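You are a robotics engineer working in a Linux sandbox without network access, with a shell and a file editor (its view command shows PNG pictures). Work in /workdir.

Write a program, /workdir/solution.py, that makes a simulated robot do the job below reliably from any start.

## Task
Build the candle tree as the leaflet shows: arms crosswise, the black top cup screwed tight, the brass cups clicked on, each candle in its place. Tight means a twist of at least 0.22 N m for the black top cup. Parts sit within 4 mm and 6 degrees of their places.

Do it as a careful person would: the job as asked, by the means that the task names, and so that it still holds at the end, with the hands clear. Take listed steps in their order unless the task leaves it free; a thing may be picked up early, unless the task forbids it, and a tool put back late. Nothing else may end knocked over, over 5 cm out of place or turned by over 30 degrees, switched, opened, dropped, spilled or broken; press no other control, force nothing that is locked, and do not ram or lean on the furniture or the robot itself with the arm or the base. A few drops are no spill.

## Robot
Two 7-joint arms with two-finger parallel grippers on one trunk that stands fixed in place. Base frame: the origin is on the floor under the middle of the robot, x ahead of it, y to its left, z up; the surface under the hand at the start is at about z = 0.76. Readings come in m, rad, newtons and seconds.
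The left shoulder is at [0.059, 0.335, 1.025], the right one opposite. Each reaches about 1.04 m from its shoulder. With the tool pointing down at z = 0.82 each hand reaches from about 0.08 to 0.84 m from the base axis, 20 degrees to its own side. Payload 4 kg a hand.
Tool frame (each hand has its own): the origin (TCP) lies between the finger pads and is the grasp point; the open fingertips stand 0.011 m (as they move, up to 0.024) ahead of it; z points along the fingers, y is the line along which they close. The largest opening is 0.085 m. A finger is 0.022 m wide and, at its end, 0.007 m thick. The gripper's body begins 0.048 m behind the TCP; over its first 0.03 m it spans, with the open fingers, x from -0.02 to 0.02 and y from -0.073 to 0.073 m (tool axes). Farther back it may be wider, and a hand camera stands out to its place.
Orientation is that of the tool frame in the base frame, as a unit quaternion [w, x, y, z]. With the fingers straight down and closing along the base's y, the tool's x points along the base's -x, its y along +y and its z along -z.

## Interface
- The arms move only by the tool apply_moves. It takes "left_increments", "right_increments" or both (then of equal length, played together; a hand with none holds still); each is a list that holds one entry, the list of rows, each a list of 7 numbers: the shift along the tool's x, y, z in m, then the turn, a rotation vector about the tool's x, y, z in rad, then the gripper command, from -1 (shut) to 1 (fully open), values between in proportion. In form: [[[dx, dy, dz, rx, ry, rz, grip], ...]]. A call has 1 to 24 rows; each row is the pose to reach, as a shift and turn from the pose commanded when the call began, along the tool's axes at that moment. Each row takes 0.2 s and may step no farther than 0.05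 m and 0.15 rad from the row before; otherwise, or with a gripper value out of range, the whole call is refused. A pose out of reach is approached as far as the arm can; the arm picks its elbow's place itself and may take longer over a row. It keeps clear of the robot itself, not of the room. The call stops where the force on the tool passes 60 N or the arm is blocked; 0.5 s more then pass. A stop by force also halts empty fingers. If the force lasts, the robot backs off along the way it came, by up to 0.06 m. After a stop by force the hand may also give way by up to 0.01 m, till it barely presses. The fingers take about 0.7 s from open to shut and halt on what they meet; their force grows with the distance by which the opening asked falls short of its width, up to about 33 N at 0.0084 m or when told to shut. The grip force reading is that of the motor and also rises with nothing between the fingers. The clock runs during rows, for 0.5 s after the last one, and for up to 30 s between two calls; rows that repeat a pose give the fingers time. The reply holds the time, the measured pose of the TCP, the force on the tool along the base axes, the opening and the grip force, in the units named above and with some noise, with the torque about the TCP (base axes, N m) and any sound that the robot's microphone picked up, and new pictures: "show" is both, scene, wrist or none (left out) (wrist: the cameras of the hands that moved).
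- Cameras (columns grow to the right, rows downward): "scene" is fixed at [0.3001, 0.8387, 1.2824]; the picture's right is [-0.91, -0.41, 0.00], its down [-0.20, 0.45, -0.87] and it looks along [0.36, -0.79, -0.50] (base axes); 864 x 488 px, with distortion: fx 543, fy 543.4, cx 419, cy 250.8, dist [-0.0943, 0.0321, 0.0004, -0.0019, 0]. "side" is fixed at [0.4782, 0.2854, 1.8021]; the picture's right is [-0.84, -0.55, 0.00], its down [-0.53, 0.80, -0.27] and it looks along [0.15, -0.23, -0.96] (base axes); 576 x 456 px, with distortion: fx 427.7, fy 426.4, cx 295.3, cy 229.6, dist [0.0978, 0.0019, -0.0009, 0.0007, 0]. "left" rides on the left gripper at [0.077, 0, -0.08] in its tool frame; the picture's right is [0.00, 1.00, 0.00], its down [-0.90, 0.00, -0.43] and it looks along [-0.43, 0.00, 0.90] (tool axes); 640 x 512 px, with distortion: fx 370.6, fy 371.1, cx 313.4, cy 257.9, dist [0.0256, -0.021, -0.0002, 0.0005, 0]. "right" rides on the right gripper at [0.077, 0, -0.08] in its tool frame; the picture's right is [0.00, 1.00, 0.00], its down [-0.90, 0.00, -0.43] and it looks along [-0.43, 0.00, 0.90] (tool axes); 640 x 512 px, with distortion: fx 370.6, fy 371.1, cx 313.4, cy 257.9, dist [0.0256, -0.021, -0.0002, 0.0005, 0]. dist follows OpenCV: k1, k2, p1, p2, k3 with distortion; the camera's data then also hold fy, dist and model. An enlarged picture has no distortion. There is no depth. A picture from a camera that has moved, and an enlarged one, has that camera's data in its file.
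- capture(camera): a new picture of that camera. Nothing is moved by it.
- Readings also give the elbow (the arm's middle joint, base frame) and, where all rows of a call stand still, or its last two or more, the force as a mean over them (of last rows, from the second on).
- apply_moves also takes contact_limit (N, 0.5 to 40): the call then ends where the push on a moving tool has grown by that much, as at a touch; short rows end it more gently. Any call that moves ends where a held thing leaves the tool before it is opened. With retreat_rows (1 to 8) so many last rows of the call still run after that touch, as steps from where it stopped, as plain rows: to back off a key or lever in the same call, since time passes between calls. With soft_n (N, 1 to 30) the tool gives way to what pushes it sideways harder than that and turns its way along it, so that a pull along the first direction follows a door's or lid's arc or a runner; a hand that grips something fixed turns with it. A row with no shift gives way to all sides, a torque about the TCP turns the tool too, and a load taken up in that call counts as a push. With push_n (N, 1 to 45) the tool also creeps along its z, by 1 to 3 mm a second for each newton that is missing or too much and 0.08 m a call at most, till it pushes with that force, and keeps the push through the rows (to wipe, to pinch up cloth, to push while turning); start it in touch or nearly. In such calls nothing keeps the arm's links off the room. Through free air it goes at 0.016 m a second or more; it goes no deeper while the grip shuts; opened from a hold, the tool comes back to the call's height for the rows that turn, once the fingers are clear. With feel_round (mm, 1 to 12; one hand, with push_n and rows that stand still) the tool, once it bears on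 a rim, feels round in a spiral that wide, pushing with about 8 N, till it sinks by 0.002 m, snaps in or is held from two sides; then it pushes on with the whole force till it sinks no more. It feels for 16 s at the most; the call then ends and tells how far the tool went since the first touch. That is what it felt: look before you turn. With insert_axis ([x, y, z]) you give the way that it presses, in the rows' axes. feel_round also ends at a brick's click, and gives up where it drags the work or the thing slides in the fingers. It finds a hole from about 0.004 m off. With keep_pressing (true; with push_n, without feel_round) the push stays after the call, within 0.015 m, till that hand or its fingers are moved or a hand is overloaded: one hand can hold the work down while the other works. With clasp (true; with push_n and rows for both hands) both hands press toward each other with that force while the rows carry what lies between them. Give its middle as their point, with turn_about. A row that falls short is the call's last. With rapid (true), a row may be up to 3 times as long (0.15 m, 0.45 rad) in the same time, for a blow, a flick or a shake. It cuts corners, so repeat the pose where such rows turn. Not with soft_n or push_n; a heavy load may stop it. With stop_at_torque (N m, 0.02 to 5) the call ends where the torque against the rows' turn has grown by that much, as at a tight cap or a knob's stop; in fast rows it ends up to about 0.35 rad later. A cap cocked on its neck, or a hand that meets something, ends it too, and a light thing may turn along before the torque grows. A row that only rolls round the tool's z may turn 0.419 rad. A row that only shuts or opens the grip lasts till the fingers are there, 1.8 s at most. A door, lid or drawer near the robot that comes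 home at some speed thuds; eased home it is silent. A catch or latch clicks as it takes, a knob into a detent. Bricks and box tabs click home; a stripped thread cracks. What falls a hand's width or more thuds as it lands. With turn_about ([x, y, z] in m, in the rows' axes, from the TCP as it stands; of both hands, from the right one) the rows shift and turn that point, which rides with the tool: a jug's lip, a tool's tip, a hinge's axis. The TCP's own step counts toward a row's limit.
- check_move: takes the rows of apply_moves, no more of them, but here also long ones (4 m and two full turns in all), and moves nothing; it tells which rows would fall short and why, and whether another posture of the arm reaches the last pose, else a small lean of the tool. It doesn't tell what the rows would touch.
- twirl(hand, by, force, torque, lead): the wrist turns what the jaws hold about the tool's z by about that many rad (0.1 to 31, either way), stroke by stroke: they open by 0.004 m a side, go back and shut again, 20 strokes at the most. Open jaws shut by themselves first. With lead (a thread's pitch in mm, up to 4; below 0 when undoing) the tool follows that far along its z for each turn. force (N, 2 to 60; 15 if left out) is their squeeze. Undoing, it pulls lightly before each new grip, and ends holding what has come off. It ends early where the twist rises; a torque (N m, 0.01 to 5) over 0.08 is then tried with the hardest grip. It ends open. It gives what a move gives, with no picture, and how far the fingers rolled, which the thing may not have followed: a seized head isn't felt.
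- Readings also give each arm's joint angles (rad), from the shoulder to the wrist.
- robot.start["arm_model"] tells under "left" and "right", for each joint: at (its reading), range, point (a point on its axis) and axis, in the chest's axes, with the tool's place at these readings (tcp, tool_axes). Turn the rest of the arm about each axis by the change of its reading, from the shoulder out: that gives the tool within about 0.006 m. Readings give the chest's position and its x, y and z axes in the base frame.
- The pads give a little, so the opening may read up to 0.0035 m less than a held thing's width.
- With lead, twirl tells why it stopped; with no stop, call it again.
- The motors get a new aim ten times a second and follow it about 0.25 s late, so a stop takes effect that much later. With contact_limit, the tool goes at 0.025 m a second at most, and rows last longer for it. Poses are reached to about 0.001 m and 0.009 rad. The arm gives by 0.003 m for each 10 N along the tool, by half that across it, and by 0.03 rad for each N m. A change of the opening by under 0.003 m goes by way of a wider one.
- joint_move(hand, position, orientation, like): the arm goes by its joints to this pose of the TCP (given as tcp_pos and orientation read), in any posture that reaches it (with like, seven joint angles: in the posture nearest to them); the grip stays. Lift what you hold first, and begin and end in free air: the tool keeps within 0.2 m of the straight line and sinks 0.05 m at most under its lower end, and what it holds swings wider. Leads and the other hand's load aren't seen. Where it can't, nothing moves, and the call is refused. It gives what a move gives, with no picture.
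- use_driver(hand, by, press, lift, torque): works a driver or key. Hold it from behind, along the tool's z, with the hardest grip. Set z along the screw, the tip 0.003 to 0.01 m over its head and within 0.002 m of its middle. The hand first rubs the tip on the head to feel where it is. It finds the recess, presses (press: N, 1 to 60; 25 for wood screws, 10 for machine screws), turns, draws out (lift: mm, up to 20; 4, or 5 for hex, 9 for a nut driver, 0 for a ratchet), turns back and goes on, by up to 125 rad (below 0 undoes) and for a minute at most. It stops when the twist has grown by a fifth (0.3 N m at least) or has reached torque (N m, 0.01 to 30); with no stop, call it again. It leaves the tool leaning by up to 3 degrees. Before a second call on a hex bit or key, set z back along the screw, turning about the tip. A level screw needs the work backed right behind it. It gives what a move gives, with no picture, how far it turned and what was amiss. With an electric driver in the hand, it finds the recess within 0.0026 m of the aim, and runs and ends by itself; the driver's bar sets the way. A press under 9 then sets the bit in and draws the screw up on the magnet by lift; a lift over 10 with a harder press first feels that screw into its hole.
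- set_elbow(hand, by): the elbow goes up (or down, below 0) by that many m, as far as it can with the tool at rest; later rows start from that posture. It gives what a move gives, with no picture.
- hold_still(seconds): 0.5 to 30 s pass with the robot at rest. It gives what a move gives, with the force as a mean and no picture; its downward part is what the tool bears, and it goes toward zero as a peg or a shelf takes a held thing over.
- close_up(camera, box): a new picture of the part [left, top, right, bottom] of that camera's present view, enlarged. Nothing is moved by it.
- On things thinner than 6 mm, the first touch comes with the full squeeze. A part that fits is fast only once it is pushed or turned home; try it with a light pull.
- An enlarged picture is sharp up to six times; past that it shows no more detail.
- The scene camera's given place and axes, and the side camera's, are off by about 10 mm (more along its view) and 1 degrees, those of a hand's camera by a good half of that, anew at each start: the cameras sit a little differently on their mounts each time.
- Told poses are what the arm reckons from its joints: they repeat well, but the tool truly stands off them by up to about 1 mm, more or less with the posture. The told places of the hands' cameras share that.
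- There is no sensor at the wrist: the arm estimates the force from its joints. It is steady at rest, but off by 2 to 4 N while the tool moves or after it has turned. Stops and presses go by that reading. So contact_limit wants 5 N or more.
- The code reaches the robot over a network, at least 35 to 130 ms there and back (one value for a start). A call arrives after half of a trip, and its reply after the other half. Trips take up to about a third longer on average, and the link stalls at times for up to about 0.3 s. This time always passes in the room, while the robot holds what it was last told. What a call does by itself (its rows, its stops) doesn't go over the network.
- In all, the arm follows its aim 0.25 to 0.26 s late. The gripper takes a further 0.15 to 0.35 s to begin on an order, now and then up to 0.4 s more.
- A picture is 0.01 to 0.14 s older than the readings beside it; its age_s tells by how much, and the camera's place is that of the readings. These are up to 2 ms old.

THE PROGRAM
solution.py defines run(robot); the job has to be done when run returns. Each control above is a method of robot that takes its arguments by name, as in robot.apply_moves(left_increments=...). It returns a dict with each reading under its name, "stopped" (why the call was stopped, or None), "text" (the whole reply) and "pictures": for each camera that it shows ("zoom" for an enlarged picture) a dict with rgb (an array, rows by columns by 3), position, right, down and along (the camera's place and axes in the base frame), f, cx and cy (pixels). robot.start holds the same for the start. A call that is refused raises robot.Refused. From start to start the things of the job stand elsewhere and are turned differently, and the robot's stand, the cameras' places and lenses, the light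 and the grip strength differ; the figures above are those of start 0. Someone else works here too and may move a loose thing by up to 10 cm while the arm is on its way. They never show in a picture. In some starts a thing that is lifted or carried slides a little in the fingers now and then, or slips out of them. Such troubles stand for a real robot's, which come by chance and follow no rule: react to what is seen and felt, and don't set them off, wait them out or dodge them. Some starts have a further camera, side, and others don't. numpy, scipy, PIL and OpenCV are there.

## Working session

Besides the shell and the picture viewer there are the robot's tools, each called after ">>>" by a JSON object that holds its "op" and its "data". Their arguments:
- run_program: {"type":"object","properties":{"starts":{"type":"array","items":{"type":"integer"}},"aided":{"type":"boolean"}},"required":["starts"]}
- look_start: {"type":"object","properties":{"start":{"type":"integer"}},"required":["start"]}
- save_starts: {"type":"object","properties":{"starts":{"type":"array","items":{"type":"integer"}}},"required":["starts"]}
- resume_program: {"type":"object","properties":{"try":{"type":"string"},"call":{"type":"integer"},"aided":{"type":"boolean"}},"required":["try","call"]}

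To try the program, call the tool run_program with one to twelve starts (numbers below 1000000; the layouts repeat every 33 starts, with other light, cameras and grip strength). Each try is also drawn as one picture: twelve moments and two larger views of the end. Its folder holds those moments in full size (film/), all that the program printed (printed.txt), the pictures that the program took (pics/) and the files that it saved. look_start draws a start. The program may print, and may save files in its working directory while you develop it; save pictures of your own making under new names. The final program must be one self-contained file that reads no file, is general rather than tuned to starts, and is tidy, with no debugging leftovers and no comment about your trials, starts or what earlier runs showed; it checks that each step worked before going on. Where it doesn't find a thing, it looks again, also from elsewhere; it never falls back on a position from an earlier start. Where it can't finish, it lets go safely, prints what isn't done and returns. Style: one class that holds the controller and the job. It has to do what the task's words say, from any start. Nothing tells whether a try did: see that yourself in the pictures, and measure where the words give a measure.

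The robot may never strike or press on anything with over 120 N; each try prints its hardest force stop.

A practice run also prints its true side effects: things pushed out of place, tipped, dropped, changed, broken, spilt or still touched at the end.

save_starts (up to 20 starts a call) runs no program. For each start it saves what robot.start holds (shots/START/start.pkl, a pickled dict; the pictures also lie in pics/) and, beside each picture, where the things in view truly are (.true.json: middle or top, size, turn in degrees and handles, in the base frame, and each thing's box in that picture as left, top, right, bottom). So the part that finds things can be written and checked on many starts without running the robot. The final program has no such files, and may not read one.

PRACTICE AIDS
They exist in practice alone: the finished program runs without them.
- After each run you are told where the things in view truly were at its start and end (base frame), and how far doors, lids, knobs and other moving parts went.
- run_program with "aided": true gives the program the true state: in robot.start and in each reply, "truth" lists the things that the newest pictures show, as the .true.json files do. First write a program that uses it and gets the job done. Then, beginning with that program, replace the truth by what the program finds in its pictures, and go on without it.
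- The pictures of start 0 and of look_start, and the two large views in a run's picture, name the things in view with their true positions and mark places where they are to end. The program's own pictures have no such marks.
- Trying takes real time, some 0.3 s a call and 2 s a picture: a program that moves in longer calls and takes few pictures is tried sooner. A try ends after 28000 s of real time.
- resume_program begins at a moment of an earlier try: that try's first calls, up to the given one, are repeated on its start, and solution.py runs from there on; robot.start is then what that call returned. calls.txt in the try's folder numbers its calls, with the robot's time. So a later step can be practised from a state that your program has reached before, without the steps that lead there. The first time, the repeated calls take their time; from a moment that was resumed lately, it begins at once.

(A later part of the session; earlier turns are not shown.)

```bash
cd /workdir && cat src/c_vision.py src/d_map.py
```

```text
from b_parts import *  #-


# ---------------------------------------------------------------------------------------------
# Pictures
# ---------------------------------------------------------------------------------------------

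MOUNT = pose_of((0.0769, 0, -0.079), turn((0, -0.4448, 0)) @ turn(UP * np.pi / 2))
CELL = 2 * MM
MAP_CORNER = np.array([0.2, -0.8])
MAP_SIZE = (440, 840)


def view_of(picture):
    """A picture without distortion, at several scales, with its lens."""
    lens = np.array([[picture["f"], 0, picture["cx"] - 0.5],
                     [0, picture.get("fy", picture["f"]), picture["cy"] - 0.5], [0, 0, 1]])
    image = np.asarray(picture["rgb"], np.float32)
    if picture.get("dist") is not None:
        maps = cv2.initUndistortRectifyMap(lens, np.array(picture["dist"], float), None, lens,
                                           image.shape[1::-1], cv2.CV_32F)
        image = cv2.remap(image, *maps, cv2.INTER_CUBIC, borderMode=cv2.BORDER_REPLICATE)
    levels = [cv2.GaussianBlur(np.clip(image, 0, 255), (0, 0), 0.6)]
    for _ in range(4):
        levels.append(cv2.pyrDown(levels[-1]))
    return Record(levels=levels, lens=lens, size=np.array(image.shape[1::-1]), pose=MOUNT,
                  clear=np.ones(image.shape[:2], np.uint8), tone=np.zeros(3))


def project(view, points):
    pixels = (points - view.pose[:3, 3]) @ view.pose[:3, :3] @ view.lens.T
    return pixels[..., :2] / np.maximum(pixels[..., 2:], 0.005)


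def sampled(image, pixels, **how):
    return cv2.remap(image, pixels.astype(np.float32), None, cv2.INTER_LINEAR, **how)


def paint(mask, view, points, value):
    hull = cv2.convexHull(np.int32(np.round(project(view, points))))
    cv2.fillConvexPoly(mask, hull, value)
    cv2.polylines(mask, [hull], True, value, 3)


def disc(radius):
    return np.uint8(np.hypot(*np.mgrid[-radius:radius + 1, -radius:radius + 1]) < radius + 0.45)


def grown(image, radius):
    return cv2.dilate(image + np.uint8(0), disc(radius))


def shrunk(image, radius):
    return cv2.erode(image + np.uint8(0), disc(radius))


def tones(colours):
    """Redness, yellowness and lightness on a logarithmic scale."""
    return np.log(colours + 8) @ np.float32([[1, 0, 1 / 3], [-1, 1, 1 / 3], [0, -1, 1 / 3]])


def situate(view, mount, tool, opening, table_tone):
    """Gives a view its place in the room, its fingers' mask and the table's tone in it."""
    view.pose = mount
    for box in finger_boxes(opening):
        for side in (1, -1):
            paint(view.clear, view, corners(*box) * (1, side, 1), 0)
    view.pose, view.tool = tool @ mount, tool
    seen = tones(view.levels[3]).reshape(-1, 3)
    table = seen[(np.abs(seen - table_tone) < (0.05, 0.05, 0.6)).all(1)]
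    view.tone = np.median(table, 0) if len(table) > 0.15 * len(seen) else table_tone
    return view


def tinted(colour, view, colours):
    """Which pixels show a material, judged against the tone of the table."""
    red, yellow, light = np.moveaxis(tones(colours) - view.tone, -1, 0)
    grey = (np.abs(red + 0.12) < 0.11) & (np.abs(yellow - red) < 0.1)
    return {"red": lambda: (red > 0.35) & (yellow < 0.05),
            "green": lambda: (red < -0.3) & (yellow > 0),
            "brass": lambda: (yellow - red > 0.17) & (red > -0.14) & (yellow > 0.1),
            "white": lambda: (red > -0.175) & (red < -0.05) & (np.abs(yellow + 0.03) < 0.105)
            & (light > -0.2) & (yellow - red + 0.15 * light > 0.035),
            "black": lambda: grey & (light < -0.55),
            "slate": lambda: grey & (red < -0.06) & (red > -0.2) & (light < 0),
            "walnut": lambda: (red > 0.03) & (red < 0.3) & (np.abs(yellow - red + 0.11) < 0.065),
            "beech": lambda: (red > 0) & (red < 0.2) & (yellow > 0.1) & (yellow - red > 0.03),
            "mat": lambda: (red < -0.14) & (red > -0.33) & (yellow < -0.11) & (light > -0.7),
            "table": lambda: (np.abs(red) < 0.075) & (np.abs(yellow - 0.85 * red) < 0.04)
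            & (light > -0.9)}[colour]()


def edges_near(view, points, normals, reach):
    """Offsets and strengths of the picture's edges along each normal, and the colours there."""
    shown = sampled(view.clear, project(view, points[None]))[0] + 1e-6
    depth = np.average((points - view.pose[:3, 3]) @ view.pose[:3, 2], weights=shown)
    pixel = max(depth, 0.03) / view.lens[0, 0]
    reach = max(reach, 2 * pixel)
    level = int(np.clip(np.log2(reach / pixel / 5), 0, len(view.levels) - 1))
    step = 0.7 * pixel * 2 ** level
    count = int(np.ceil(reach / step)) + 3
    along = np.arange(-count, count + 1) * step
    pixels = project(view, points[:, None] + normals[:, None] * along[:, None])
    seen = sampled(view.clear, pixels[:, count - 2:count + 3]).all(1)
    colours = sampled(view.levels[level], pixels / 2 ** level, borderMode=cv2.BORDER_REPLICATE)
    change = norm(colours[:, 3:-1] - colours[:, 1:-3])
    before, here, after = change[:, :-2], change[:, 1:-1], change[:, 2:]
    peak = (here > before) & (here >= after) & seen[:, None]
    fraction = np.clip((after - before) / (4 * here - 2 * before - 2 * after + 1e-6), -0.5, 0.5)
    return Record(offset=along[3:-3] + step * fraction, seen=seen, pixel=pixel, reach=reach,
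                  strength=peak * here / (norm(colours[:, 3:-3]) + 60),
                  inner=colours[:, :-6], outer=colours[:, 6:])


def best_edges(found, expected=0.0):
    """For each point the distance to its likeliest edge, and how far that can be trusted."""
    miss = found.offset - np.reshape(expected, (-1, 1))
    merit = np.minimum(found.strength, 0.25) ** 0.7 * np.exp(-2 * (miss / found.reach) ** 2)
    choice = np.arange(len(miss)), merit.argmax(1)
    trust = np.clip(found.strength[choice] / 0.07 - 0.25, 0, 1)
    return miss[choice], trust / (1 + (2.5 * miss[choice] / found.reach) ** 2) ** 2


def find_mount(views):
    """Where a camera sits on its hand, from the edges of the open fingers' pads."""
    lines = [((11, 44.14, -25), (11, 44.14, 6), 16), ((11, 49.23, -25), (11, 49.23, 6), 16),
             ((11, 45, -26.18), (11, 48.3, -26.18), 4), ((-7, 42.6, 11.14), (7, 42.6, 11.14), 10),
             ((-10.81, 42.6, -22), (-10.81, 42.6, 6), 12)]
    samples = np.array([np.multiply([point * MM, unit(np.subtract(end, start))], (1, side, 1))
                        for side in (1, -1) for start, end, count in lines
                        for point in np.linspace(start, end, count)])
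    points, tangents = samples[:, 0], samples[:, 1]
    view = Record(**vars(views[0]))
    view.levels = [np.mean(same, 0) for same in zip(*(each.levels for each in views))]
    normals = unit(np.cross(tangents, points - MOUNT[:3, 3]))
    shifts = np.mgrid[-12:13, -12:13, -20:21].reshape(3, -1).T * MM
    light = np.log(view.levels[1].mean(2) + 20)
    one, other = (sampled(light, project(view, points + side * normals - shifts[:, None]) / 2,
                          borderMode=cv2.BORDER_REPLICATE) for side in (-MM, MM))
    view.pose = shifted(MOUNT, shifts[np.minimum(np.abs(one - other), 0.35).sum(1).argmax()])
    for reach in (2, 1.5, 1, 1, 0.7, 0.7):
        eye = view.pose[:3, 3]
        normals = unit(np.cross(tangents, points - eye))
        miss, trust = best_edges(edges_near(view, points, normals, reach * MM))
        slope = -np.hstack([normals, np.cross(points - eye, normals)])
        step = np.linalg.solve(slope.T * trust @ slope + 2e-4 * np.eye(6), slope.T @ (trust * miss))
        view.pose = shifted(turned(view.pose, step[3:], eye), step[:3])
    return view.pose, trust.mean()


def fit(form, pose, views, reaches, spread, prior=None):
    """Moves a shape till its edges lie on those of the views.

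    The search narrows through reaches (mm). Spread tells how far the pose may be from the prior:
    three shifts in mm and three turns in rad. Blur may swell the outline, and of several views each
    may be a little off by itself. Quality is the share of the silhouette that was found; evidence
    also counts the creases, and ranks different attitudes at one place.
    """
    prior = pose if prior is None else prior
    far = np.array([norm(view.pose[:3, 3] - pose[:3, 3]) for view in views])
    slack = far * (1.5e-3 if len(views) > 1 else 1e-6)
    swell = 0.3 * np.mean(far / [view.lens[0, 0] for view in views])
    stiffness = np.r_[np.array(spread) * (MM, MM, MM, 1, 1, 1), swell, np.repeat(slack, 2)] ** -2.0
    step = np.zeros(len(stiffness))
    for reach in reaches:
        middle = placed(pose, form.middle)
        matches = []
        for index, view in enumerate(views):
            points, normals, lengths, rim = outline(form, pose, view.pose[:3, 3])
            found = edges_near(view, points, normals, reach * MM + 1.5 * slack[index])
            found.reach = max(reach * MM, 2 * found.pixel)
            if form.sort != "base":
                inside = tinted(form.colour, view, found.inner[rim])
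                found.strength[rim] *= np.where(inside, 1, 0.5)
            slope = np.zeros((len(points), len(step)))
            slope[:, :7] = np.c_[normals, np.cross(points - middle, normals), rim]
            slope[:, 7 + 2 * index:9 + 2 * index] = normals @ view.pose[:3, :2]
            matches.append((found, slope, lengths * found.seen, rim))
        strayed, step[:6] = np.zeros(len(step)), 0
        strayed[:6] = *(middle - placed(prior, form.middle)), *turn_of(pose @ inverse(prior))
        for _ in range(3):
            normal, pull, tally = np.diag(stiffness), -stiffness * (strayed + step), []
            for found, slope, lengths, rim in matches:
                miss, trust = best_edges(found, slope @ step)
                weight = 0.5 * trust * lengths / ((0.25 * found.reach) ** 2 + (0.15 * MM) ** 2)
                normal, pull = normal + slope.T * weight @ slope, pull + slope.T @ (weight * miss)
                tally.append((trust[rim] @ lengths[rim] / max(lengths[rim].sum(), 40),
                              (trust - np.where(rim, 0.5, 0.2)) @ lengths))
            step += np.linalg.solve(normal, pull)
        pose = shifted(turned(pose, step[3:6], middle), step[:3])
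    quality, evidence = np.mean(sorted(tally)[-3:], 0)
    return Record(form=form, pose=pose, quality=quality, evidence=evidence)


# ---------------------------------------------------------------------------------------------
# Finding the parts on the table
# ---------------------------------------------------------------------------------------------

def from_above(view, mask, height):
    """A picture's mask, laid on the map's cells at a height over the table."""
    plane = np.array([[0, CELL, MAP_CORNER[0]], [CELL, 0, MAP_CORNER[1]], [0, 0, TABLE + height]])
    plane[:, 2] -= view.pose[:3, 3]
    return cv2.warpPerspective(mask.astype(np.uint8), view.lens @ view.pose[:3, :3].T @ plane,
                               MAP_SIZE[::-1], flags=cv2.INTER_NEAREST | cv2.WARP_INVERSE_MAP)


def patches(views, height, radius, half_length=0.0):
    """Places and headings where the views' masks agree on a round or oblong patch, best first."""
    votes = sum(from_above(view, view.mask & view.clear, height) for view in views)
    voters = sum(from_above(view, view.clear, height) for view in views)
    share = cv2.pyrDown(np.float32(votes / np.maximum(voters, 1.5)))
    size = int((half_length + radius + 0.02) / CELL / 2)
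    x, y = np.mgrid[-size:size + 1, -size:size + 1] * 2 * CELL
    angles = np.linspace(0, np.pi, 1 + int(half_length * 450), endpoint=False)
    scores = []
    for angle in angles:
        along, across = x * np.cos(angle) + y * np.sin(angle), y * np.cos(angle) - x * np.sin(angle)
        beyond = np.hypot(np.maximum(np.abs(along) - half_length, 0), across) - radius
        body, ring = beyond < 0, (beyond > 0.003) & (beyond < 0.015)
        scores.append(cv2.filter2D(share, -1, body / body.sum() - ring / ring.sum()))
    best, angle = np.max(scores, 0), angles[np.argmax(scores, 0)]
    cells = np.argwhere((best > 0.2) & (best >= cv2.dilate(best, np.ones((7, 7)))))
    cells = cells[np.argsort(-best[tuple(cells.T)])]
    return [(MAP_CORNER + cell * 2 * CELL, angle[tuple(cell)]) for cell in cells]


def attitudes(form, middle, angle, lying=False):
    """Poses in which a part may be at a place, the usual one first."""
    if form.sort == "arm":
        turns = [(0, (roll, 0, 0)) for roll in (0, 0.35, -0.35, 0.7, -0.7, 1.57, -1.57, 2.6, -2.6)]
    elif form.sort == "candle" and lying:
        turns = [(0, (0, tip, 0)) for tip in (1.57, -1.57, 1.1, -1.1, 2, -2)]
    elif form.sort in ("base", "candle"):
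        turns = [(0, (0, 0, 0))]
    else:
        tips = (1.57,) if form.reversible else (0.4 if form.sort == "bead" else 0.85, 1.85)
        turns = [(0, (0, 0, 0)), (0, (0, np.pi, 0))]
        turns += [(yaw, (0, tip, 0)) for tip in tips for yaw in np.arange(9) * 0.7]
    return [pose_of(middle, turn(UP * (angle + yaw)) @ turn(tip)) @ pose_of(-form.middle)
            for yaw, tip in turns]


def guesses(form, views, count):
    """Groups of poses in which a part may be, one group for each patch of its colour."""
    def at(seen, middle, half_length=0.0):
        return [attitudes(form, np.r_[place, TABLE + middle], angle, half_length > 0)
                for place, angle in patches(views, seen, form.radius, half_length)[:count]]

    if form is BASE:
        return at(0.01, form.height / 2)
    if form.sort == "arm":
        return at(0.018, 0.018, form.span)
    if form.sort == "candle":
        return at(0.072, 0.045) + at(0.016, 0.016, 0.027)
    return at(form.height / 2 + 0.004, form.height / 2 + 0.004)


def middle_of(part):
    return placed(part.pose, part.form.middle)


def spine(part):
    """Points along the longest line through a part."""
    form = part.form
    half = ((form.span, 0, 0) if form.sort == "arm"
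            else UP * max(form.height / 2 - form.radius, 0))
    return placed(part.pose, form.middle + np.linspace(-1, 1, 15)[:, None] * half)


def gap(one, other):
    return norm(spine(one)[:, None] - spine(other)).min() - one.form.radius - other.form.radius


def underside(part):
    return placed(part.pose, part.form.edges[:, :3])[:, 2].min()


def in_sight(view, part):
    """The share of a part that a view takes in."""
    points = placed(part.pose, part.form.edges[None, ::25, :3])
    return sampled(view.clear, project(view, points)).mean()


def best_views(views, part, count=4):
    """The nearest views that show most of a part."""
    costs = [(norm(view.pose[:3, 3] - part.pose[:3, 3]) - 0.4 * share, index)
             for index, view in enumerate(views) if (share := in_sight(view, part)) > 0.6]
    return [views[index] for _, index in sorted(costs)[:count]]


def shadow_of(parts, view):
    """The pixels of a view that some parts fill."""
    mask = np.zeros_like(view.clear)
    for part in parts:
        for body in part.form.solids:
            paint(mask, view, placed(part.pose, body.edges[:, :3]), 1)
    return mask


def cover(part, view):
    """How much more of a part's colour shows within its outline than right around it."""
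    body = np.zeros_like(view.clear)
    paint(body, view, placed(part.pose, part.form.solids[0].edges[:, :3]), 1)
    inside, ring = shrunk(body, 2) & view.clear, (grown(body, 4) - body) & view.clear
    return cv2.mean(view.mask, inside)[0] - cv2.mean(view.mask, ring)[0]


def studs_show(part, views):
    tops = placed(part.pose, [(side * part.form.span, 0, part.form.height) for side in (1, -1)])
    window = np.mgrid[-9:10, -9:10].reshape(2, -1).T
    brass = [tinted("brass", view, sampled(view.levels[0], project(view, tops)[:, None] + window))
             for view in views]
    return (np.sum(brass, 2).mean(0) > 8).all()


def best_fit(form, poses, views):
    """The attitude that fits best; the others are tried only if the first leaves doubt."""
    spread = (8, 8, 0.5, 0.003, 0.003, 0.001) if form is BASE else (8, 8, 4, 0.3, 0.3, 0.3)
    usual, *others = poses
    tries = [fit(form, usual, views, (8, 8, 5, 4, 3, 2, 1.5), spread)]
    tries[0].evidence += 10 * (lean(usual) < 1 and form.sort != "arm")
    if form.sort == "arm" and studs_show(tries[0], views):
        others = [pose for pose in others if lean(pose) < 1]
    if tries[0].quality < 0.8 or lean(usual) > 1:
        rough = [fit(form, pose, views, (8, 5, 3), spread) for pose in others]
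        tries += [fit(form, each.pose, views, (4, 3, 2, 1.5), spread)
                  for each in sorted(rough, key=lambda each: -each.evidence)[:3]]
    return max(tries, key=lambda each: (underside(each) > TABLE - 8 * MM, each.evidence))


def find(form, views, count, known):
    """The parts of one form that lie about apart from the known ones, likeliest first."""
    for view in views:
        mask = np.uint8(tinted(form.colour, view, view.levels[0]) > shadow_of(known, view))
        widest = 1.7 * form.radius * view.lens[0, 0] / (view.pose[2, 3] - TABLE)
        narrow = cv2.distanceTransform(mask, cv2.DIST_L2, 5) < widest
        view.mask = mask * (cv2.distanceTransform(np.uint8(narrow), cv2.DIST_L2, 5) > 1.4 * widest)
    found = []
    for poses in guesses(form, views, count + 5):
        near = best_views(views, Record(form=form, pose=poses[0]))
        if len(near) > 1:
            part = best_fit(form, poses, near)
            part.rank = part.quality * np.median([cover(part, view) for view in near])
            part.rank *= max(in_sight(view, part) for view in near) ** 2
            part.rank += 0.25 * (form.sort == "arm" and studs_show(part, near))
            if known:
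                away = norm((middle_of(part) - middle_of(known[0])) * (2, 1, 0))
                part.rank *= np.interp(away, (0.5, 0.75), (1, 0.55))
            found.append(part)
    kept = []
    for part in sorted(found, key=lambda each: -each.rank):
        if all(gap(part, other) > -16 * MM for other in kept + known):
            kept.append(part)
    return kept
from c_vision import *  #-


# ---------------------------------------------------------------------------------------------
# The map of heights
# ---------------------------------------------------------------------------------------------

MAT = 0.009
PLACES = np.moveaxis(np.indices(MAP_SIZE), 0, -1) * CELL + MAP_CORNER


def cells_of(points):
    index = np.clip((points[..., :2] - MAP_CORNER) / CELL + 0.5, 0, np.subtract(MAP_SIZE, 1))
    return tuple(np.moveaxis(index.astype(np.int32), -1, 0))


def with_parts(ground, parts):
    heights = np.zeros_like(ground)
    for part in parts:
        points = placed(part.pose, part.form.skin)
        np.maximum.at(heights, cells_of(points), points[:, 2] - TABLE)
    return np.maximum(ground, shrunk(grown(heights, 1), 1))


def at_rest(part):
    """A part's pose with the noise taken out of a level attitude and of its height."""
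    form, middle = part.form, middle_of(part)
    if form.sort == "arm":
        yaw, pitch, roll = Rotation.from_matrix(part.pose[:3, :3]).as_euler("ZYX")
        angles = yaw, pitch * (abs(pitch) > 0.025), roll * (abs(roll) > 0.13)
    else:
        axis = part.pose[:3, 2] * (-1 if form.reversible and lean(part.pose) > np.pi / 2 else 1)
        tip = np.arccos(np.clip(axis[2], -1, 1))
        off_level = wrapped(tip, np.pi if form.sort == "cup" else np.pi / 2)
        angles = heading(axis), tip - off_level * (abs(off_level) < 0.003 / form.reach), 0
    pose = pose_of(middle, Rotation.from_euler("ZYX", angles).as_matrix()) @ pose_of(-form.middle)
    floating = underside(Record(form=form, pose=pose)) - TABLE
    if floating > 0.004:
        floating = (floating - MAT) * (abs(floating - MAT) < 0.002)
    return shifted(pose, -UP * floating)


def ground_of(views, parts):
    """Heights over the table of all that isn't a part, and the area that surely is table.

    Mats, rails and the rack are told by their colours. The strip behind the mats, where the
    leaflet stands, counts as a steep slope.
    """
    masks = []
    for view in views:
        table, mat, beech = (tinted(colour, view, view.levels[0])
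                             for colour in ("table", "mat", "beech"))
        hidden = grown(shadow_of(parts, view), 2)
        beech = shrunk(grown(grown(shrunk(beech > hidden, 1), 1), 12), 12)
        other = grown(shrunk(view.clear > (table | mat | grown(hidden | beech, 4)), 4), 4)
        masks.append(np.dstack([view.clear, mat, beech, other]) * (view.clear > hidden)[..., None])

    def shares(height):
        votes = sum(from_above(view, mask, height) for view, mask in zip(views, masks))
        return np.moveaxis(votes[..., 1:] / np.maximum(votes[..., :1], 1), -1, 0)

    ground, mats = np.zeros(MAP_SIZE, np.float32), []
    mat, beech, other = shares(MAT)
    ground[grown(shrunk(other > 0.7, 4), 5) > 0] = 0.035
    taken = np.uint8(with_parts(0 * ground, parts) > 0)
    blue = grown(shrunk(mat + beech > 0.5, 5), 5)
    blue |= shrunk(grown(blue, 16), 16) & grown(taken, 5)
    for contour in cv2.findContours(blue, cv2.RETR_EXTERNAL, cv2.CHAIN_APPROX_SIMPLE)[0]:
        patch = cv2.fillPoly(np.zeros_like(blue), [contour], 1) > 0
        if mat[patch].sum() * CELL ** 2 > 0.02:
            mats.append(np.int32(np.round(cv2.boxPoints(cv2.minAreaRect(contour)))))
        ground[patch] = 0.02
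    cv2.fillPoly(ground, mats, MAT)
    ground[(shares(0.017)[1] > 0.55) & (shrunk(ground, 3) > 0)] = 0.017
    ground[grown(shrunk(shares(0.029)[1] > 0.55, 4), 4) > 0] = 0.029
    boxes = mats or [cv2.findNonZero(taken)[:, 0]]
    rows, columns = np.indices(MAP_SIZE)
    front, back = max(box[:, 1].min() for box in boxes), min(box[:, 1].max() for box in boxes)
    beside = np.abs(columns - np.clip(columns, *np.sort(np.vstack(boxes)[:, 0])[[0, -1]]))
    ground[(rows < front) & (ground > MAT)] = 0
    behind = (rows - back) * CELL - 0.08
    for part in parts:
        ahead, aside = np.moveaxis(PLACES - middle_of(part)[:2], -1, 0)
        behind = np.minimum(behind, ahead + 0.25 * np.abs(aside) - part.form.radius - 0.028)
    slope = np.float32(np.minimum(1.8 * behind, 0.28))
    return np.maximum(ground, slope), (rows > front + 20) & (rows < back) & (beside < 70)
```

```bash
cd /workdir && cat src/e_plan.py; cat tools/debug.py tools/build.py
```

```text
from d_map import *  #-


# ---------------------------------------------------------------------------------------------
# Planning
# ---------------------------------------------------------------------------------------------

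SHOULDERS = {"left": np.array([0.06, 0.335, 1.025]), "right": np.array([0.06, -0.335, 1.025])}
UPPER_ARM, FOREARM, WRIST_TO_TOOL = 0.4208, 0.3143, 0.3095
WIDE_OPEN, HALF_PAD = 0.085, 0.011
PITCH = 1.25 * MM / (2 * np.pi)
SPINS = np.array([spin(angle) for angle in np.arange(24) * np.pi / 12])
HAND_BOXES = [((-0.02, -0.04, -0.078), (0.02, 0.04, -0.048)),
              ((-0.036, -0.04, -0.165), (0.036, 0.04, -0.082)),
              ((-0.042, -0.042, -0.36), (0.042, 0.042, -0.165)),
              ((0.064, -0.013, -0.118), (0.099, 0.013, -0.082)),
              ((0.036, -0.012, -0.13), (0.07, 0.012, -0.105)),
              ((-0.055, -0.017, -0.122), (-0.036, 0.017, -0.084)),
              ((0.036, -0.045, -0.165), (0.08, 0.045, -0.143))]


def facing(azimuth, tilt):
    """Tool axes with the camera on the side of an azimuth and the fingers tilted toward it."""
    return turn(UP * azimuth) @ turn((0, -tilt, 0)) @ np.diag([1.0, -1, -1])


def bearing(side, points):
    return heading(points - SHOULDERS[side])


def twist_of(side, tools):
    """How far the wrist is rolled from having its camera on the side away from the shoulder."""
    ahead = np.arctan2(tools[..., 1, 0] + tools[..., 0, 1], tools[..., 0, 0] - tools[..., 1, 1])
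    return wrapped(ahead - bearing(side, tools[..., :3, 3]))


def strain(side, tools):
    """How awkward tool poses, and the way straight up from them, are for an arm."""
    pointing, twist = tools[..., :3, 2], np.abs(twist_of(side, tools))
    cost = np.where((twist > 2.6) | (pointing[..., 2] > -0.28), np.inf, 0.15 * twist ** 2)
    for height in (tools[..., 2, 3], np.maximum(tools[..., 2, 3] + 0.05, TABLE + 0.17)):
        wrist = tools[..., :3, 3] + UP * (height - tools[..., 2, 3])[..., None]
        reach = wrist - WRIST_TO_TOOL * pointing - SHOULDERS[side]
        far, along = norm(reach), unit(reach)
        inner = np.clip((FOREARM ** 2 + far ** 2 - UPPER_ARM ** 2) / (2 * FOREARM * far), -1, 1)
        upward = unit(UP - along * along[..., 2:]) * np.sqrt(1 - inner ** 2)[..., None]
        bend = np.arccos(np.clip(((along * inner[..., None] - upward) * pointing).sum(-1), -1, 1))
        cost = (cost + np.interp(far, (0.27, 0.36, 0.68, 0.728), (1, 0, 0, 1), np.inf, np.inf)
                + np.interp(bend, (0, 0.4, 1.6, 1.92), (0.4, 0, 0, 1), right=np.inf))
    return cost


def box_skin(boxes, step):
    skins = []
    for low, high in boxes:
        counts = np.int32(np.ceil(np.subtract(high, low) / step)) + 1
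        grid = np.stack(np.meshgrid(*map(np.linspace, low, high, counts)), -1).reshape(-1, 3)
        skins.append(grid[((grid == low) | (grid == high)).any(1)])
    return np.vstack(skins)


@cache
def hand_skin(opening, width):
    """Points on the fingers as they shut from an opening to a width, and on the rest of a hand."""
    *finger, knuckle = finger_boxes(opening)
    finger = box_skin(finger, 0.0056) + UP * (fingertip(width) - fingertip(opening))
    knuckle = box_skin([knuckle], 0.014)
    slant = opening / 2 + 0.85 * (fingertip(opening) - 0.012 - knuckle[:, 2])
    knuckle[:, 1] = np.minimum(knuckle[:, 1], slant)
    return (np.r_[finger, finger * (1, -1, 1)],
            np.r_[knuckle, knuckle * (1, -1, 1), box_skin(HAND_BOXES, 0.016)])


def scene_of(ground, parts):
    """The heights that fingers, the hand's body and a travelling hand have to stay over."""
    heights = with_parts(ground, parts) + np.float32(TABLE)
    spread = {radius: grown(heights, radius) for radius in (1, 2, 4, 7, 11)}
    return Record(heights=heights, travel=spread[11] + 0.022,
                  fingers=np.dstack([spread[radius] + 0.001 for radius in (1, 2, 4, 7)]),
                  body=np.dstack([spread[radius] + 0.0015 * radius for radius in (4, 7, 11)]))


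def crowding(scene, tools, grip):
    """How near tool poses come to other things; infinite where they touch."""
    cost = np.zeros(len(tools))
    checks = zip(hand_skin(grip.gape, grip.width), (scene.fingers, scene.body),
                 ((np.inf, 3, 1, 0.3), (np.inf, 1.5, 0.4)))
    for points, heights, fines in checks:
        for index in np.flatnonzero(np.isfinite(cost)):
            at = placed(tools[index], points)
            cost[index] += np.where((heights[cells_of(at)] > at[:, 2:]).any(0), fines, 0).max()
    return cost


def grips(form, firm):
    """Ways to hold a part: the tool's pose in the part's frame, and what speaks against it.

    Each is given by the tool's tilt from the part's axis, the height of the pads' lowest corner
    and their offset from the axis (mm). Only firm ones will do for fitting the part.
    """
    def grip(tilt, low, offset, cost, width=form.width, gape=None, azimuth=0.0):
        axes = facing(azimuth, tilt)
        touch = offset * MM, 0, low * MM + HALF_PAD * np.abs(axes[2]).sum()
        return Record(pose=pose_of(touch - axes[:, 2] * (fingertip(width) - HALF_PAD), axes),
                      width=width, gape=gape or max(width + 0.013, 2 * form.radius + 0.008),
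                      cost=cost)

    tilts = [0.3, 0.55, 0.78, 1, 1.25] + ([] if firm else [1.57, 1.85, 2.15, 2.4])
    tilts = [0] + tilts + [-tilt for tilt in tilts]
    if form.sort == "arm":
        span = form.span / MM
        found = [grip(tilt, low, offset, abs(tilt - 0.55) + 0.6 * (low - 2) + 0.015 * abs(offset))
                 for tilt, low, offset in product(tilts, (2, 3.5), np.linspace(18 - span, span - 18, 7))
                 if abs(tilt) < 1.1]
        if not firm:
            found += [grip(tilt, 11.5, end, 1.5 + abs(tilt - 0.3), 0.006, 0.02, azimuth)
                      for tilt, end, azimuth in product(tilts, (span, -span), heading(SPINS[::6, 0]))
                      if abs(tilt) < 0.8]
        return found
    lows = {"bead": (2.5, 5), "cup": (14.5,), "candle": (32, 42, 23)}[form.sort]
    found = []
    for tilt, (rank, low), shy in product(tilts, enumerate((10, 4) if form.reversible else lows),
                                          (0, 4.5, 8)):
        cost = abs(tilt - 0.6)
        if form.sort == "candle":
            cost = np.interp(tilt, (-1.25, 0, 0.3, 0.55, 1, 2.4), (1.5, 0.1, 0, 1.2, 0.6, 1))
        if tilt or not shy:
            found.append(grip(tilt, low, -shy * np.sign(tilt), cost + 0.2 * rank + 0.12 * shy))
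    if form.sort == "candle" and not firm:
        for tilt, low, depth, roll in product(tilts, (22, 8), (6, 3.5), (0, 0.09, -0.09)):
            shy = HALF_PAD / MM * (abs(np.sin(tilt)) + abs(np.cos(tilt))) - depth
            if abs(tilt) > 0.7:
                found.append(grip(tilt, low, -shy * np.sign(tilt), 5 - 0.5 * depth - 0.02 * low,
                                  gape=form.width + 0.006))
                found[-1].pose = spin(roll) @ found[-1].pose
    return found


def symmetries(form):
    """The turns of a part that leave it as it looks."""
    if form.sort == "arm":
        return SPINS[::12]
    over = turned(np.eye(4), (np.pi, 0, 0), form.middle)
    return np.r_[SPINS, over @ SPINS] if form.reversible else SPINS


def rated(scene, tools, grip):
    """For each arm the cost of each tool pose."""
    strains = np.array([strain(side, tools) for side in SHOULDERS])
    within_reach = np.isfinite(strains).any(0)
    strains[:, within_reach] += crowding(scene, tools[within_reach], grip)
    return strains


def covered(scene, part):
    points = placed(part.pose, part.form.skin)
    return np.mean(scene.heights[cells_of(points)] > points[:, 2].max() + 0.005) > 0.03


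def access(scene, part, firm):
    """The least cost of having a hand on a part."""
    if covered(scene, part):
        return np.inf
    return min(grip.cost + rated(scene, part.pose @ symmetries(part.form) @ grip.pose, grip).min()
               for grip in grips(part.form, firm))


def transfers(scene, part, goals, grips, sweep=0):
    """Ways to take a part and set it down in one of some poses, best first.

    With sweep, the hand must be free to go on through so many of the poses before that one.
    """
    found = []
    for grip in [] if covered(scene, part) else grips:
        picks, puts = part.pose @ symmetries(part.form) @ grip.pose, goals @ grip.pose
        at_pick = rated(scene, picks, grip)
        if np.isfinite(at_pick).any():
            for side, taking, setting in zip(SHOULDERS, at_pick, rated(scene, puts, grip)):
                setting = np.max([np.roll(setting, back) for back in range(sweep + 1)], 0)
                rolls = np.abs(twist_of(side, picks)[:, None] - twist_of(side, puts))
                total = grip.cost + taking[:, None] + setting + 0.1 * rolls
                pick, put = np.unravel_index(total.argmin(), total.shape)
                found.append(Record(cost=total[pick, put], side=side, part=part, grip=grip,
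                                    pick=picks[pick], goal=goals[put]))
    return sorted((each for each in found if each.cost < np.inf), key=lambda each: each.cost)


def best_stroke(scene, seat):
    """The arm, grip, first azimuth and angle of the longest easy turn of the top cup."""
    found = []
    for grip in grips(TOP_CUP, True):
        costs = rated(scene, pose_of(seat) @ SPINS @ grip.pose, grip)
        for (side, cost), first in product(zip(SHOULDERS, costs), range(len(SPINS))):
            worst = np.maximum.accumulate(cost[first - np.arange(17)])
            found += [(grip.cost + worst[count] + 12 / count, side, grip, first, count)
                      for count in range(2, len(worst))]
    _, side, grip, first, count = min(found, key=lambda each: each[0])
    return side, grip, first * np.pi / 12, count * np.pi / 12


def displacement(before, after):
    """The least movement that takes a part from one of its poses to another."""
    axis = 0 if before.form.sort == "arm" else 2
    one, other = before.pose[:3, axis], after.pose[:3, axis]
    tilt = turned(np.eye(4), swing(one, other * np.sign(one @ other)), middle_of(before))
    return shifted(tilt, middle_of(after) - middle_of(before))


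def raised(scene, tool, points, least=0.0):
    """A tool pose, lifted till the points that ride with it are clear of everything."""
    at = placed(tool, points)
    return shifted(tool, UP * max(least, (scene.travel[cells_of(at)] - at[:, 2]).max()))


def route(scene, side, start, end, points):
    """Poses that lead up, over everything in the way, and down again."""
    def tip_of(tool):
        return swing(-UP, tool[:3, 2])

    way = []
    for share in np.linspace(0, 1, 29):
        position, tip, twist = ((1 - share) * one + share * other for one, other in (
            (start[:3, 3], end[:3, 3]), (tip_of(start), tip_of(end)),
            (twist_of(side, start), twist_of(side, end))))
        tool = pose_of(position, turn(tip) @ facing(bearing(side, position) + twist, 0))
        way.append(raised(scene, tool, points))
    needs = np.array([tool[2, 3] for tool in way])
    needs = np.array([needs[max(k - 3, 0):k + 4].max() for k in range(0, len(way), 4)])
    arch = np.minimum(np.maximum.accumulate(needs), np.maximum.accumulate(needs[::-1])[::-1])
    way = [shifted(tool, UP * (height - tool[2, 3])) for tool, height in zip(way[::4], arch)]
    return way + [end]


def free_spots(scene, area, part, centre):
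    """Level places with room all round, near a part but apart from it and from the tree."""
    uneven = grown(scene.heights, 1) - shrunk(scene.heights, 1) > 0.002
    room, airy = (CELL * cv2.distanceTransform(np.uint8(~mask), cv2.DIST_L2, 5)
                  for mask in (uneven, scene.heights > TABLE + 0.02))
    away = norm(PLACES - middle_of(part)[:2])
    merit = (np.minimum(room, part.form.reach + 0.02) + np.minimum(airy, 0.1) - 0.08 * away
             - 0.3 * np.maximum(PLACES[..., 0] - 0.6, 0))
    merit[~area | (np.minimum(room, airy) < 0.022) | (away < 0.03)
          | (norm(PLACES - centre[:2]) < 0.17)] = -1
    spots = []
    while len(spots) < 6 and merit.max() > -1:
        cell = np.unravel_index(merit.argmax(), MAP_SIZE)
        spots.append(np.r_[PLACES[cell], scene.heights[cell]])
        merit[norm(PLACES - PLACES[cell]) < 0.07] = -1
    return spots


def resting_poses(scene, form, spot, lying):
    """Poses in which a part stands on a level place, or lies on it crosswise to the robot."""
    poses = pose_of(spot) @ SPINS
    if lying:
        tip = np.pi / 2 + (np.arctan2(form.radius - 0.014, 0.018) if form.sort == "cup" else 0)
        tipped = [pose_of(spot, turn((side * tip, 0, 0))) @ pose_of(-form.middle) for side in (1, -1)]
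        sunk = spot[2] - underside(Record(form=form, pose=tipped[0]))
        poses = np.vstack([shifted(pose, UP * sunk) @ SPINS for pose in tipped])
    under = [cells_of(placed(pose, form.edges[::5, :3])) for pose in poses]
    return poses[[scene.fingers[cells][:, 2].max() - scene.heights[cells].min() < 0.003
                  for cells in under]]


def places_on_tree():
    """The leaflet's steps: for each part its pose on the base and how far it sinks into place."""
    def place(form, x, y, z, depth, angle=0.0):
        return Record(form=form, local=pose_of(np.array([x, y, z]) * MM) @ spin(angle),
                      depth=depth * MM, filled=False)

    studs = [(98, 0, 62), (-98, 0, 62), (0, 60, 108), (0, -60, 108)]
    return [[place(GREEN_BEAD, 0, 0, 22, 120)],
            [place(LONG_ARM, 0, 0, 52, 90)],
            [place(RED_BEAD, 0, 0, 62, 80)],
            [place(SHORT_ARM, 0, 0, 98, 44, np.pi / 2)],
            [place(WHITE_BEAD, 0, 0, 108, 34)],
            [place(TOP_CUP, 0, 0, 134, 8)],
            [place(BRASS_CUP, *stud, 8) for stud in studs],
            [place(GREEN_CANDLE if x else WHITE_CANDLE, x, y, z + 12, 18) for x, y, z in studs]
            + [place(RED_CANDLE, 0, 0, 146, 18)]]


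# ======================= development only =======================
import os, pickle, time, builtins, traceback
np.set_printoptions(precision=3, suppress=True, linewidth=200)
_LOG = open('log.txt', 'w'); _S = Record(n=0, t=0, truth=[], job=None, fits=0, quiet=0, t0=time.time())
FORMS = {f.name: f for f in (BASE, GREEN_BEAD, RED_BEAD, WHITE_BEAD, LONG_ARM, SHORT_ARM, TOP_CUP, BRASS_CUP, GREEN_CANDLE, WHITE_CANDLE, RED_CANDLE)}
def log(*a): builtins.print(*[round(float(x), 3) if isinstance(x, float) else x for x in a], file=_LOG); _LOG.flush()
def print(*a): builtins.print(*a); log('!!', _S.n, *a)
def mm(v): return '[' + ' '.join('%.1f' % (x * 1e3) for x in v) + ']'
class _Robot:
    def __init__(s, r): s.r = r; s.start = r.start; s.Refused = r.Refused
    def __getattr__(s, name):
        def f(**k):
            _S.n += 1
            try: r = getattr(s.r, name)(**k)
            except s.Refused as e: log('   #%d' % _S.n, name, 'REFUSED', e); raise
            if name in ('capture', 'close_up'): _S.truth = r.get('truth') or []
            elif name == 'check_move':
                if 'short' in r['text']: log('   #%d check' % _S.n, r['text'][:170])
            else:
                h = k.get('hand') or ('left' if 'left_increments' in k else 'right'); _S.t = r['t']
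                ex = [l[:130] for l in r['text'].split('\n') if not l.startswith(('t:', 'left_', 'right_', 'chest')) and 'allow a turn' not in l]
                who = [x.name for x in traceback.extract_stack() if x.name not in ('go', 'f', 'g')][-1]
                log('      #%d %.0fs %s %s' % (_S.n, r['t'], h[0], who), len(k.get(h + '_increments', [[]])[0]), mm(r[h + '_tcp_pos']), 'F', np.array(r[h + '_contact_force']), 'Tz', r[h + '_torque'][2], 'w%.1f' % (r[h + '_width'] * 1e3),
                    *(['q', np.round(r[h + '_joint angles'], 1)] if who in ('travel', 'park', 'unwind') else []), *ex)
            return r
        return f
def _overlay(v, parts):
    im = np.uint8(np.clip(v.levels[0], 0, 255))[..., ::-1].copy(); im[(grown(v.clear, 1) > v.clear)] = (255, 255, 0)
    for (form, pose), c in zip(parts, ((0, 255, 255), (255, 0, 255))):
        for u in project(v, outline(form, pose, v.pose[:3, 3])[0])[::3 if c[1] else 1]:
            if np.abs(u).max() < 2000: cv2.circle(im, (int(u[0] * 16), int(u[1] * 16)), 20, c, -1, cv2.LINE_AA, 4)
    return im
def _true(form, pose):
    w = form.name.split(); c = placed(pose, (BASE if form.sort == 'base' else form).middle)
    T = [t for t in _S.truth if ('base' in t['name'] if form.sort == 'base' else w[0] in t['name'] and t['name'].endswith(w[-1]))]
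    if not T: return ''
    t = min(T, key=lambda t: norm(c - t['centre']))
    return 'err %s tilt %.0f/%s' % (mm(c - t['centre']), np.degrees(lean(pose)), t['tilt']) + (' dyaw %.1f' % wrapped(np.degrees(heading(pose[:3, 0])) - t['yaw'], 90) if form.sort in ('arm', 'base') else '')
_fit = fit
def fit(form, pose, views, *a, **k):
    r = _fit(form, pose, views, *a, **k); who = [x.name for x in traceback.extract_stack() if x.name[0] != '<'][-2]
    if who not in ('best_fit', 'find') and traceback.extract_stack()[-2].line.startswith(('seen', 'place')):
        v = views[0]; W = v.tool if who == 'look_in_hand' else np.eye(4); _S.fits += 1
        log('   #%d fit %s %s q%.2f' % (_S.n, who, form.name, r.quality), 'moved', mm(middle_of(r) - placed(pose, form.middle)), np.degrees(turn_of(r.pose @ inverse(pose))).round(1), _true(form, W @ r.pose))
        cv2.imwrite('f%04d_%s.jpg' % (_S.n, who), np.hstack([_overlay(v, [(form, pose), (form, r.pose)]) for v in views]))
    return r
def _pack(o):
    if isinstance(o, Record): return ('F', o.name) if hasattr(o, 'solids') else ('R', {k: _pack(v) for k, v in vars(o).items()})
    if isinstance(o, list): return ('L', [_pack(x) for x in o])
    if isinstance(o, dict): return ('D', {k: _pack(v) for k, v in o.items()})
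    return ('V', o)
def _unpack(o):
    k, v = o
    return FORMS[v] if k == 'F' else Record(**_unpack(('D', v))) if k == 'R' else [_unpack(x) for x in v] if k == 'L' else {a: _unpack(b) for a, b in v.items()} if k == 'D' else v
def _wrap(name, before=None, after=None):
    f = getattr(CandleTreeBuilder, name, None)
    if not f: return
    def g(s, *a, **k):
        if before: before(s, *a)
        r = f(s, *a, **k)
        if after: after(s, r, *a)
        return r
    setattr(CandleTreeBuilder, name, g)
def _save(s, *a):
    pickle.dump(_pack({k: v for k, v in vars(s).items() if k not in ('robot', 'reading', 'places')}), open('state%04d.pkl' % _S.n, 'wb'))
    n = sum(p.filled for p in s.places); log('== #%d %.0fs real %.0fs filled %d' % (_S.n, _S.t, time.time() - _S.t0, n))
    if n >= STOP: raise KeyboardInterrupt
_wrap('advance', _save); _wrap('inspect', _save)
_wrap('take', lambda s, w: log(' take', w.part.form.name, mm(middle_of(w.part)), 'lean %.0f' % np.degrees(lean(w.part.pose)), w.side, 'cost %.1f' % w.cost, 'tilt %.2f' % np.arctan2(w.grip.pose[0, 2], -w.grip.pose[2, 2]), mm(w.grip.pose[:3, 3]), 'twist %.1f>%.1f' % (twist_of(w.side, w.pick), twist_of(w.side, w.goal @ w.grip.pose)), 'to', mm(w.goal[:3, 3])))
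_wrap('survey', None, lambda s, r, *a: log(' survey', [round(float(h.mount_trust), 2) for h in s.hands.values()], *['%s %s %.0f r%.2f;' % (p.form.name, np.round(middle_of(p), 3), np.degrees(lean(p.pose)), getattr(p, 'rank', 0)) for p in s.loose]))
_wrap('measure_post', None, lambda s, r: log(' post', mm(s.tree[:3, 3]), np.degrees(heading(s.tree[:3, 0])), _true(BASE, s.tree)))
_wrap('slide_on', None, lambda s, r, h, p, seat: log(' slide_on', p.form.name, r, mm(s.tool(h)[:3, 3] - seat[:3, 3])))
_wrap('click_on', None, lambda s, r, h, seat: log(' click_on', r, mm(s.tool(h)[:3, 3] - seat[:3, 3])))
def run(robot):
    robot = _Robot(robot)
    try:
        if RESUME:
            _S.n = int(RESUME[-8:-4])
            if 'left_tcp_pos' not in robot.start: robot.start = robot.hold_still(seconds=0.5)
            job = CandleTreeBuilder(robot); old = _unpack(pickle.loads(STATE))
            for h in job.hands: vars(job.hands[h]).update(vars(old['hands'][h]))
            for p, q in zip(job.places, sum(old.pop('steps'), [])): p.filled = q.filled
            del old['hands']; vars(job).update(old); job.carry_on()
        else: CandleTreeBuilder(robot).build()
    except KeyboardInterrupt: pass
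    except Exception: log(traceback.format_exc()); raise
    log('END #%d %.0fs real %.0fs' % (_S.n, _S.t, time.time() - _S.t0))
"""build.py final | build.py [STOP] [state.pkl]"""
import sys,glob,re
final=sys.argv[1:2]==['final']
src=''.join(open(f).read() for f in sorted(glob.glob('/workdir/src/*.py')))
out=''.join(l for l in src.splitlines(True) if not l.rstrip().endswith(('#-','#d') if final else '#-'))
if not final:
    r=sys.argv[2] if len(sys.argv)>2 else None
    out+='\nSTOP=%s; RESUME=%r; STATE=%r\n'%(sys.argv[1] if len(sys.argv)>1 else 99,r,r and open(r,'rb').read())+open('/workdir/tools/debug.py').read()
compile(out,'solution.py','exec'); open('/workdir/solution.py','w').write(out); print(out.count('\n'),'lines')
```

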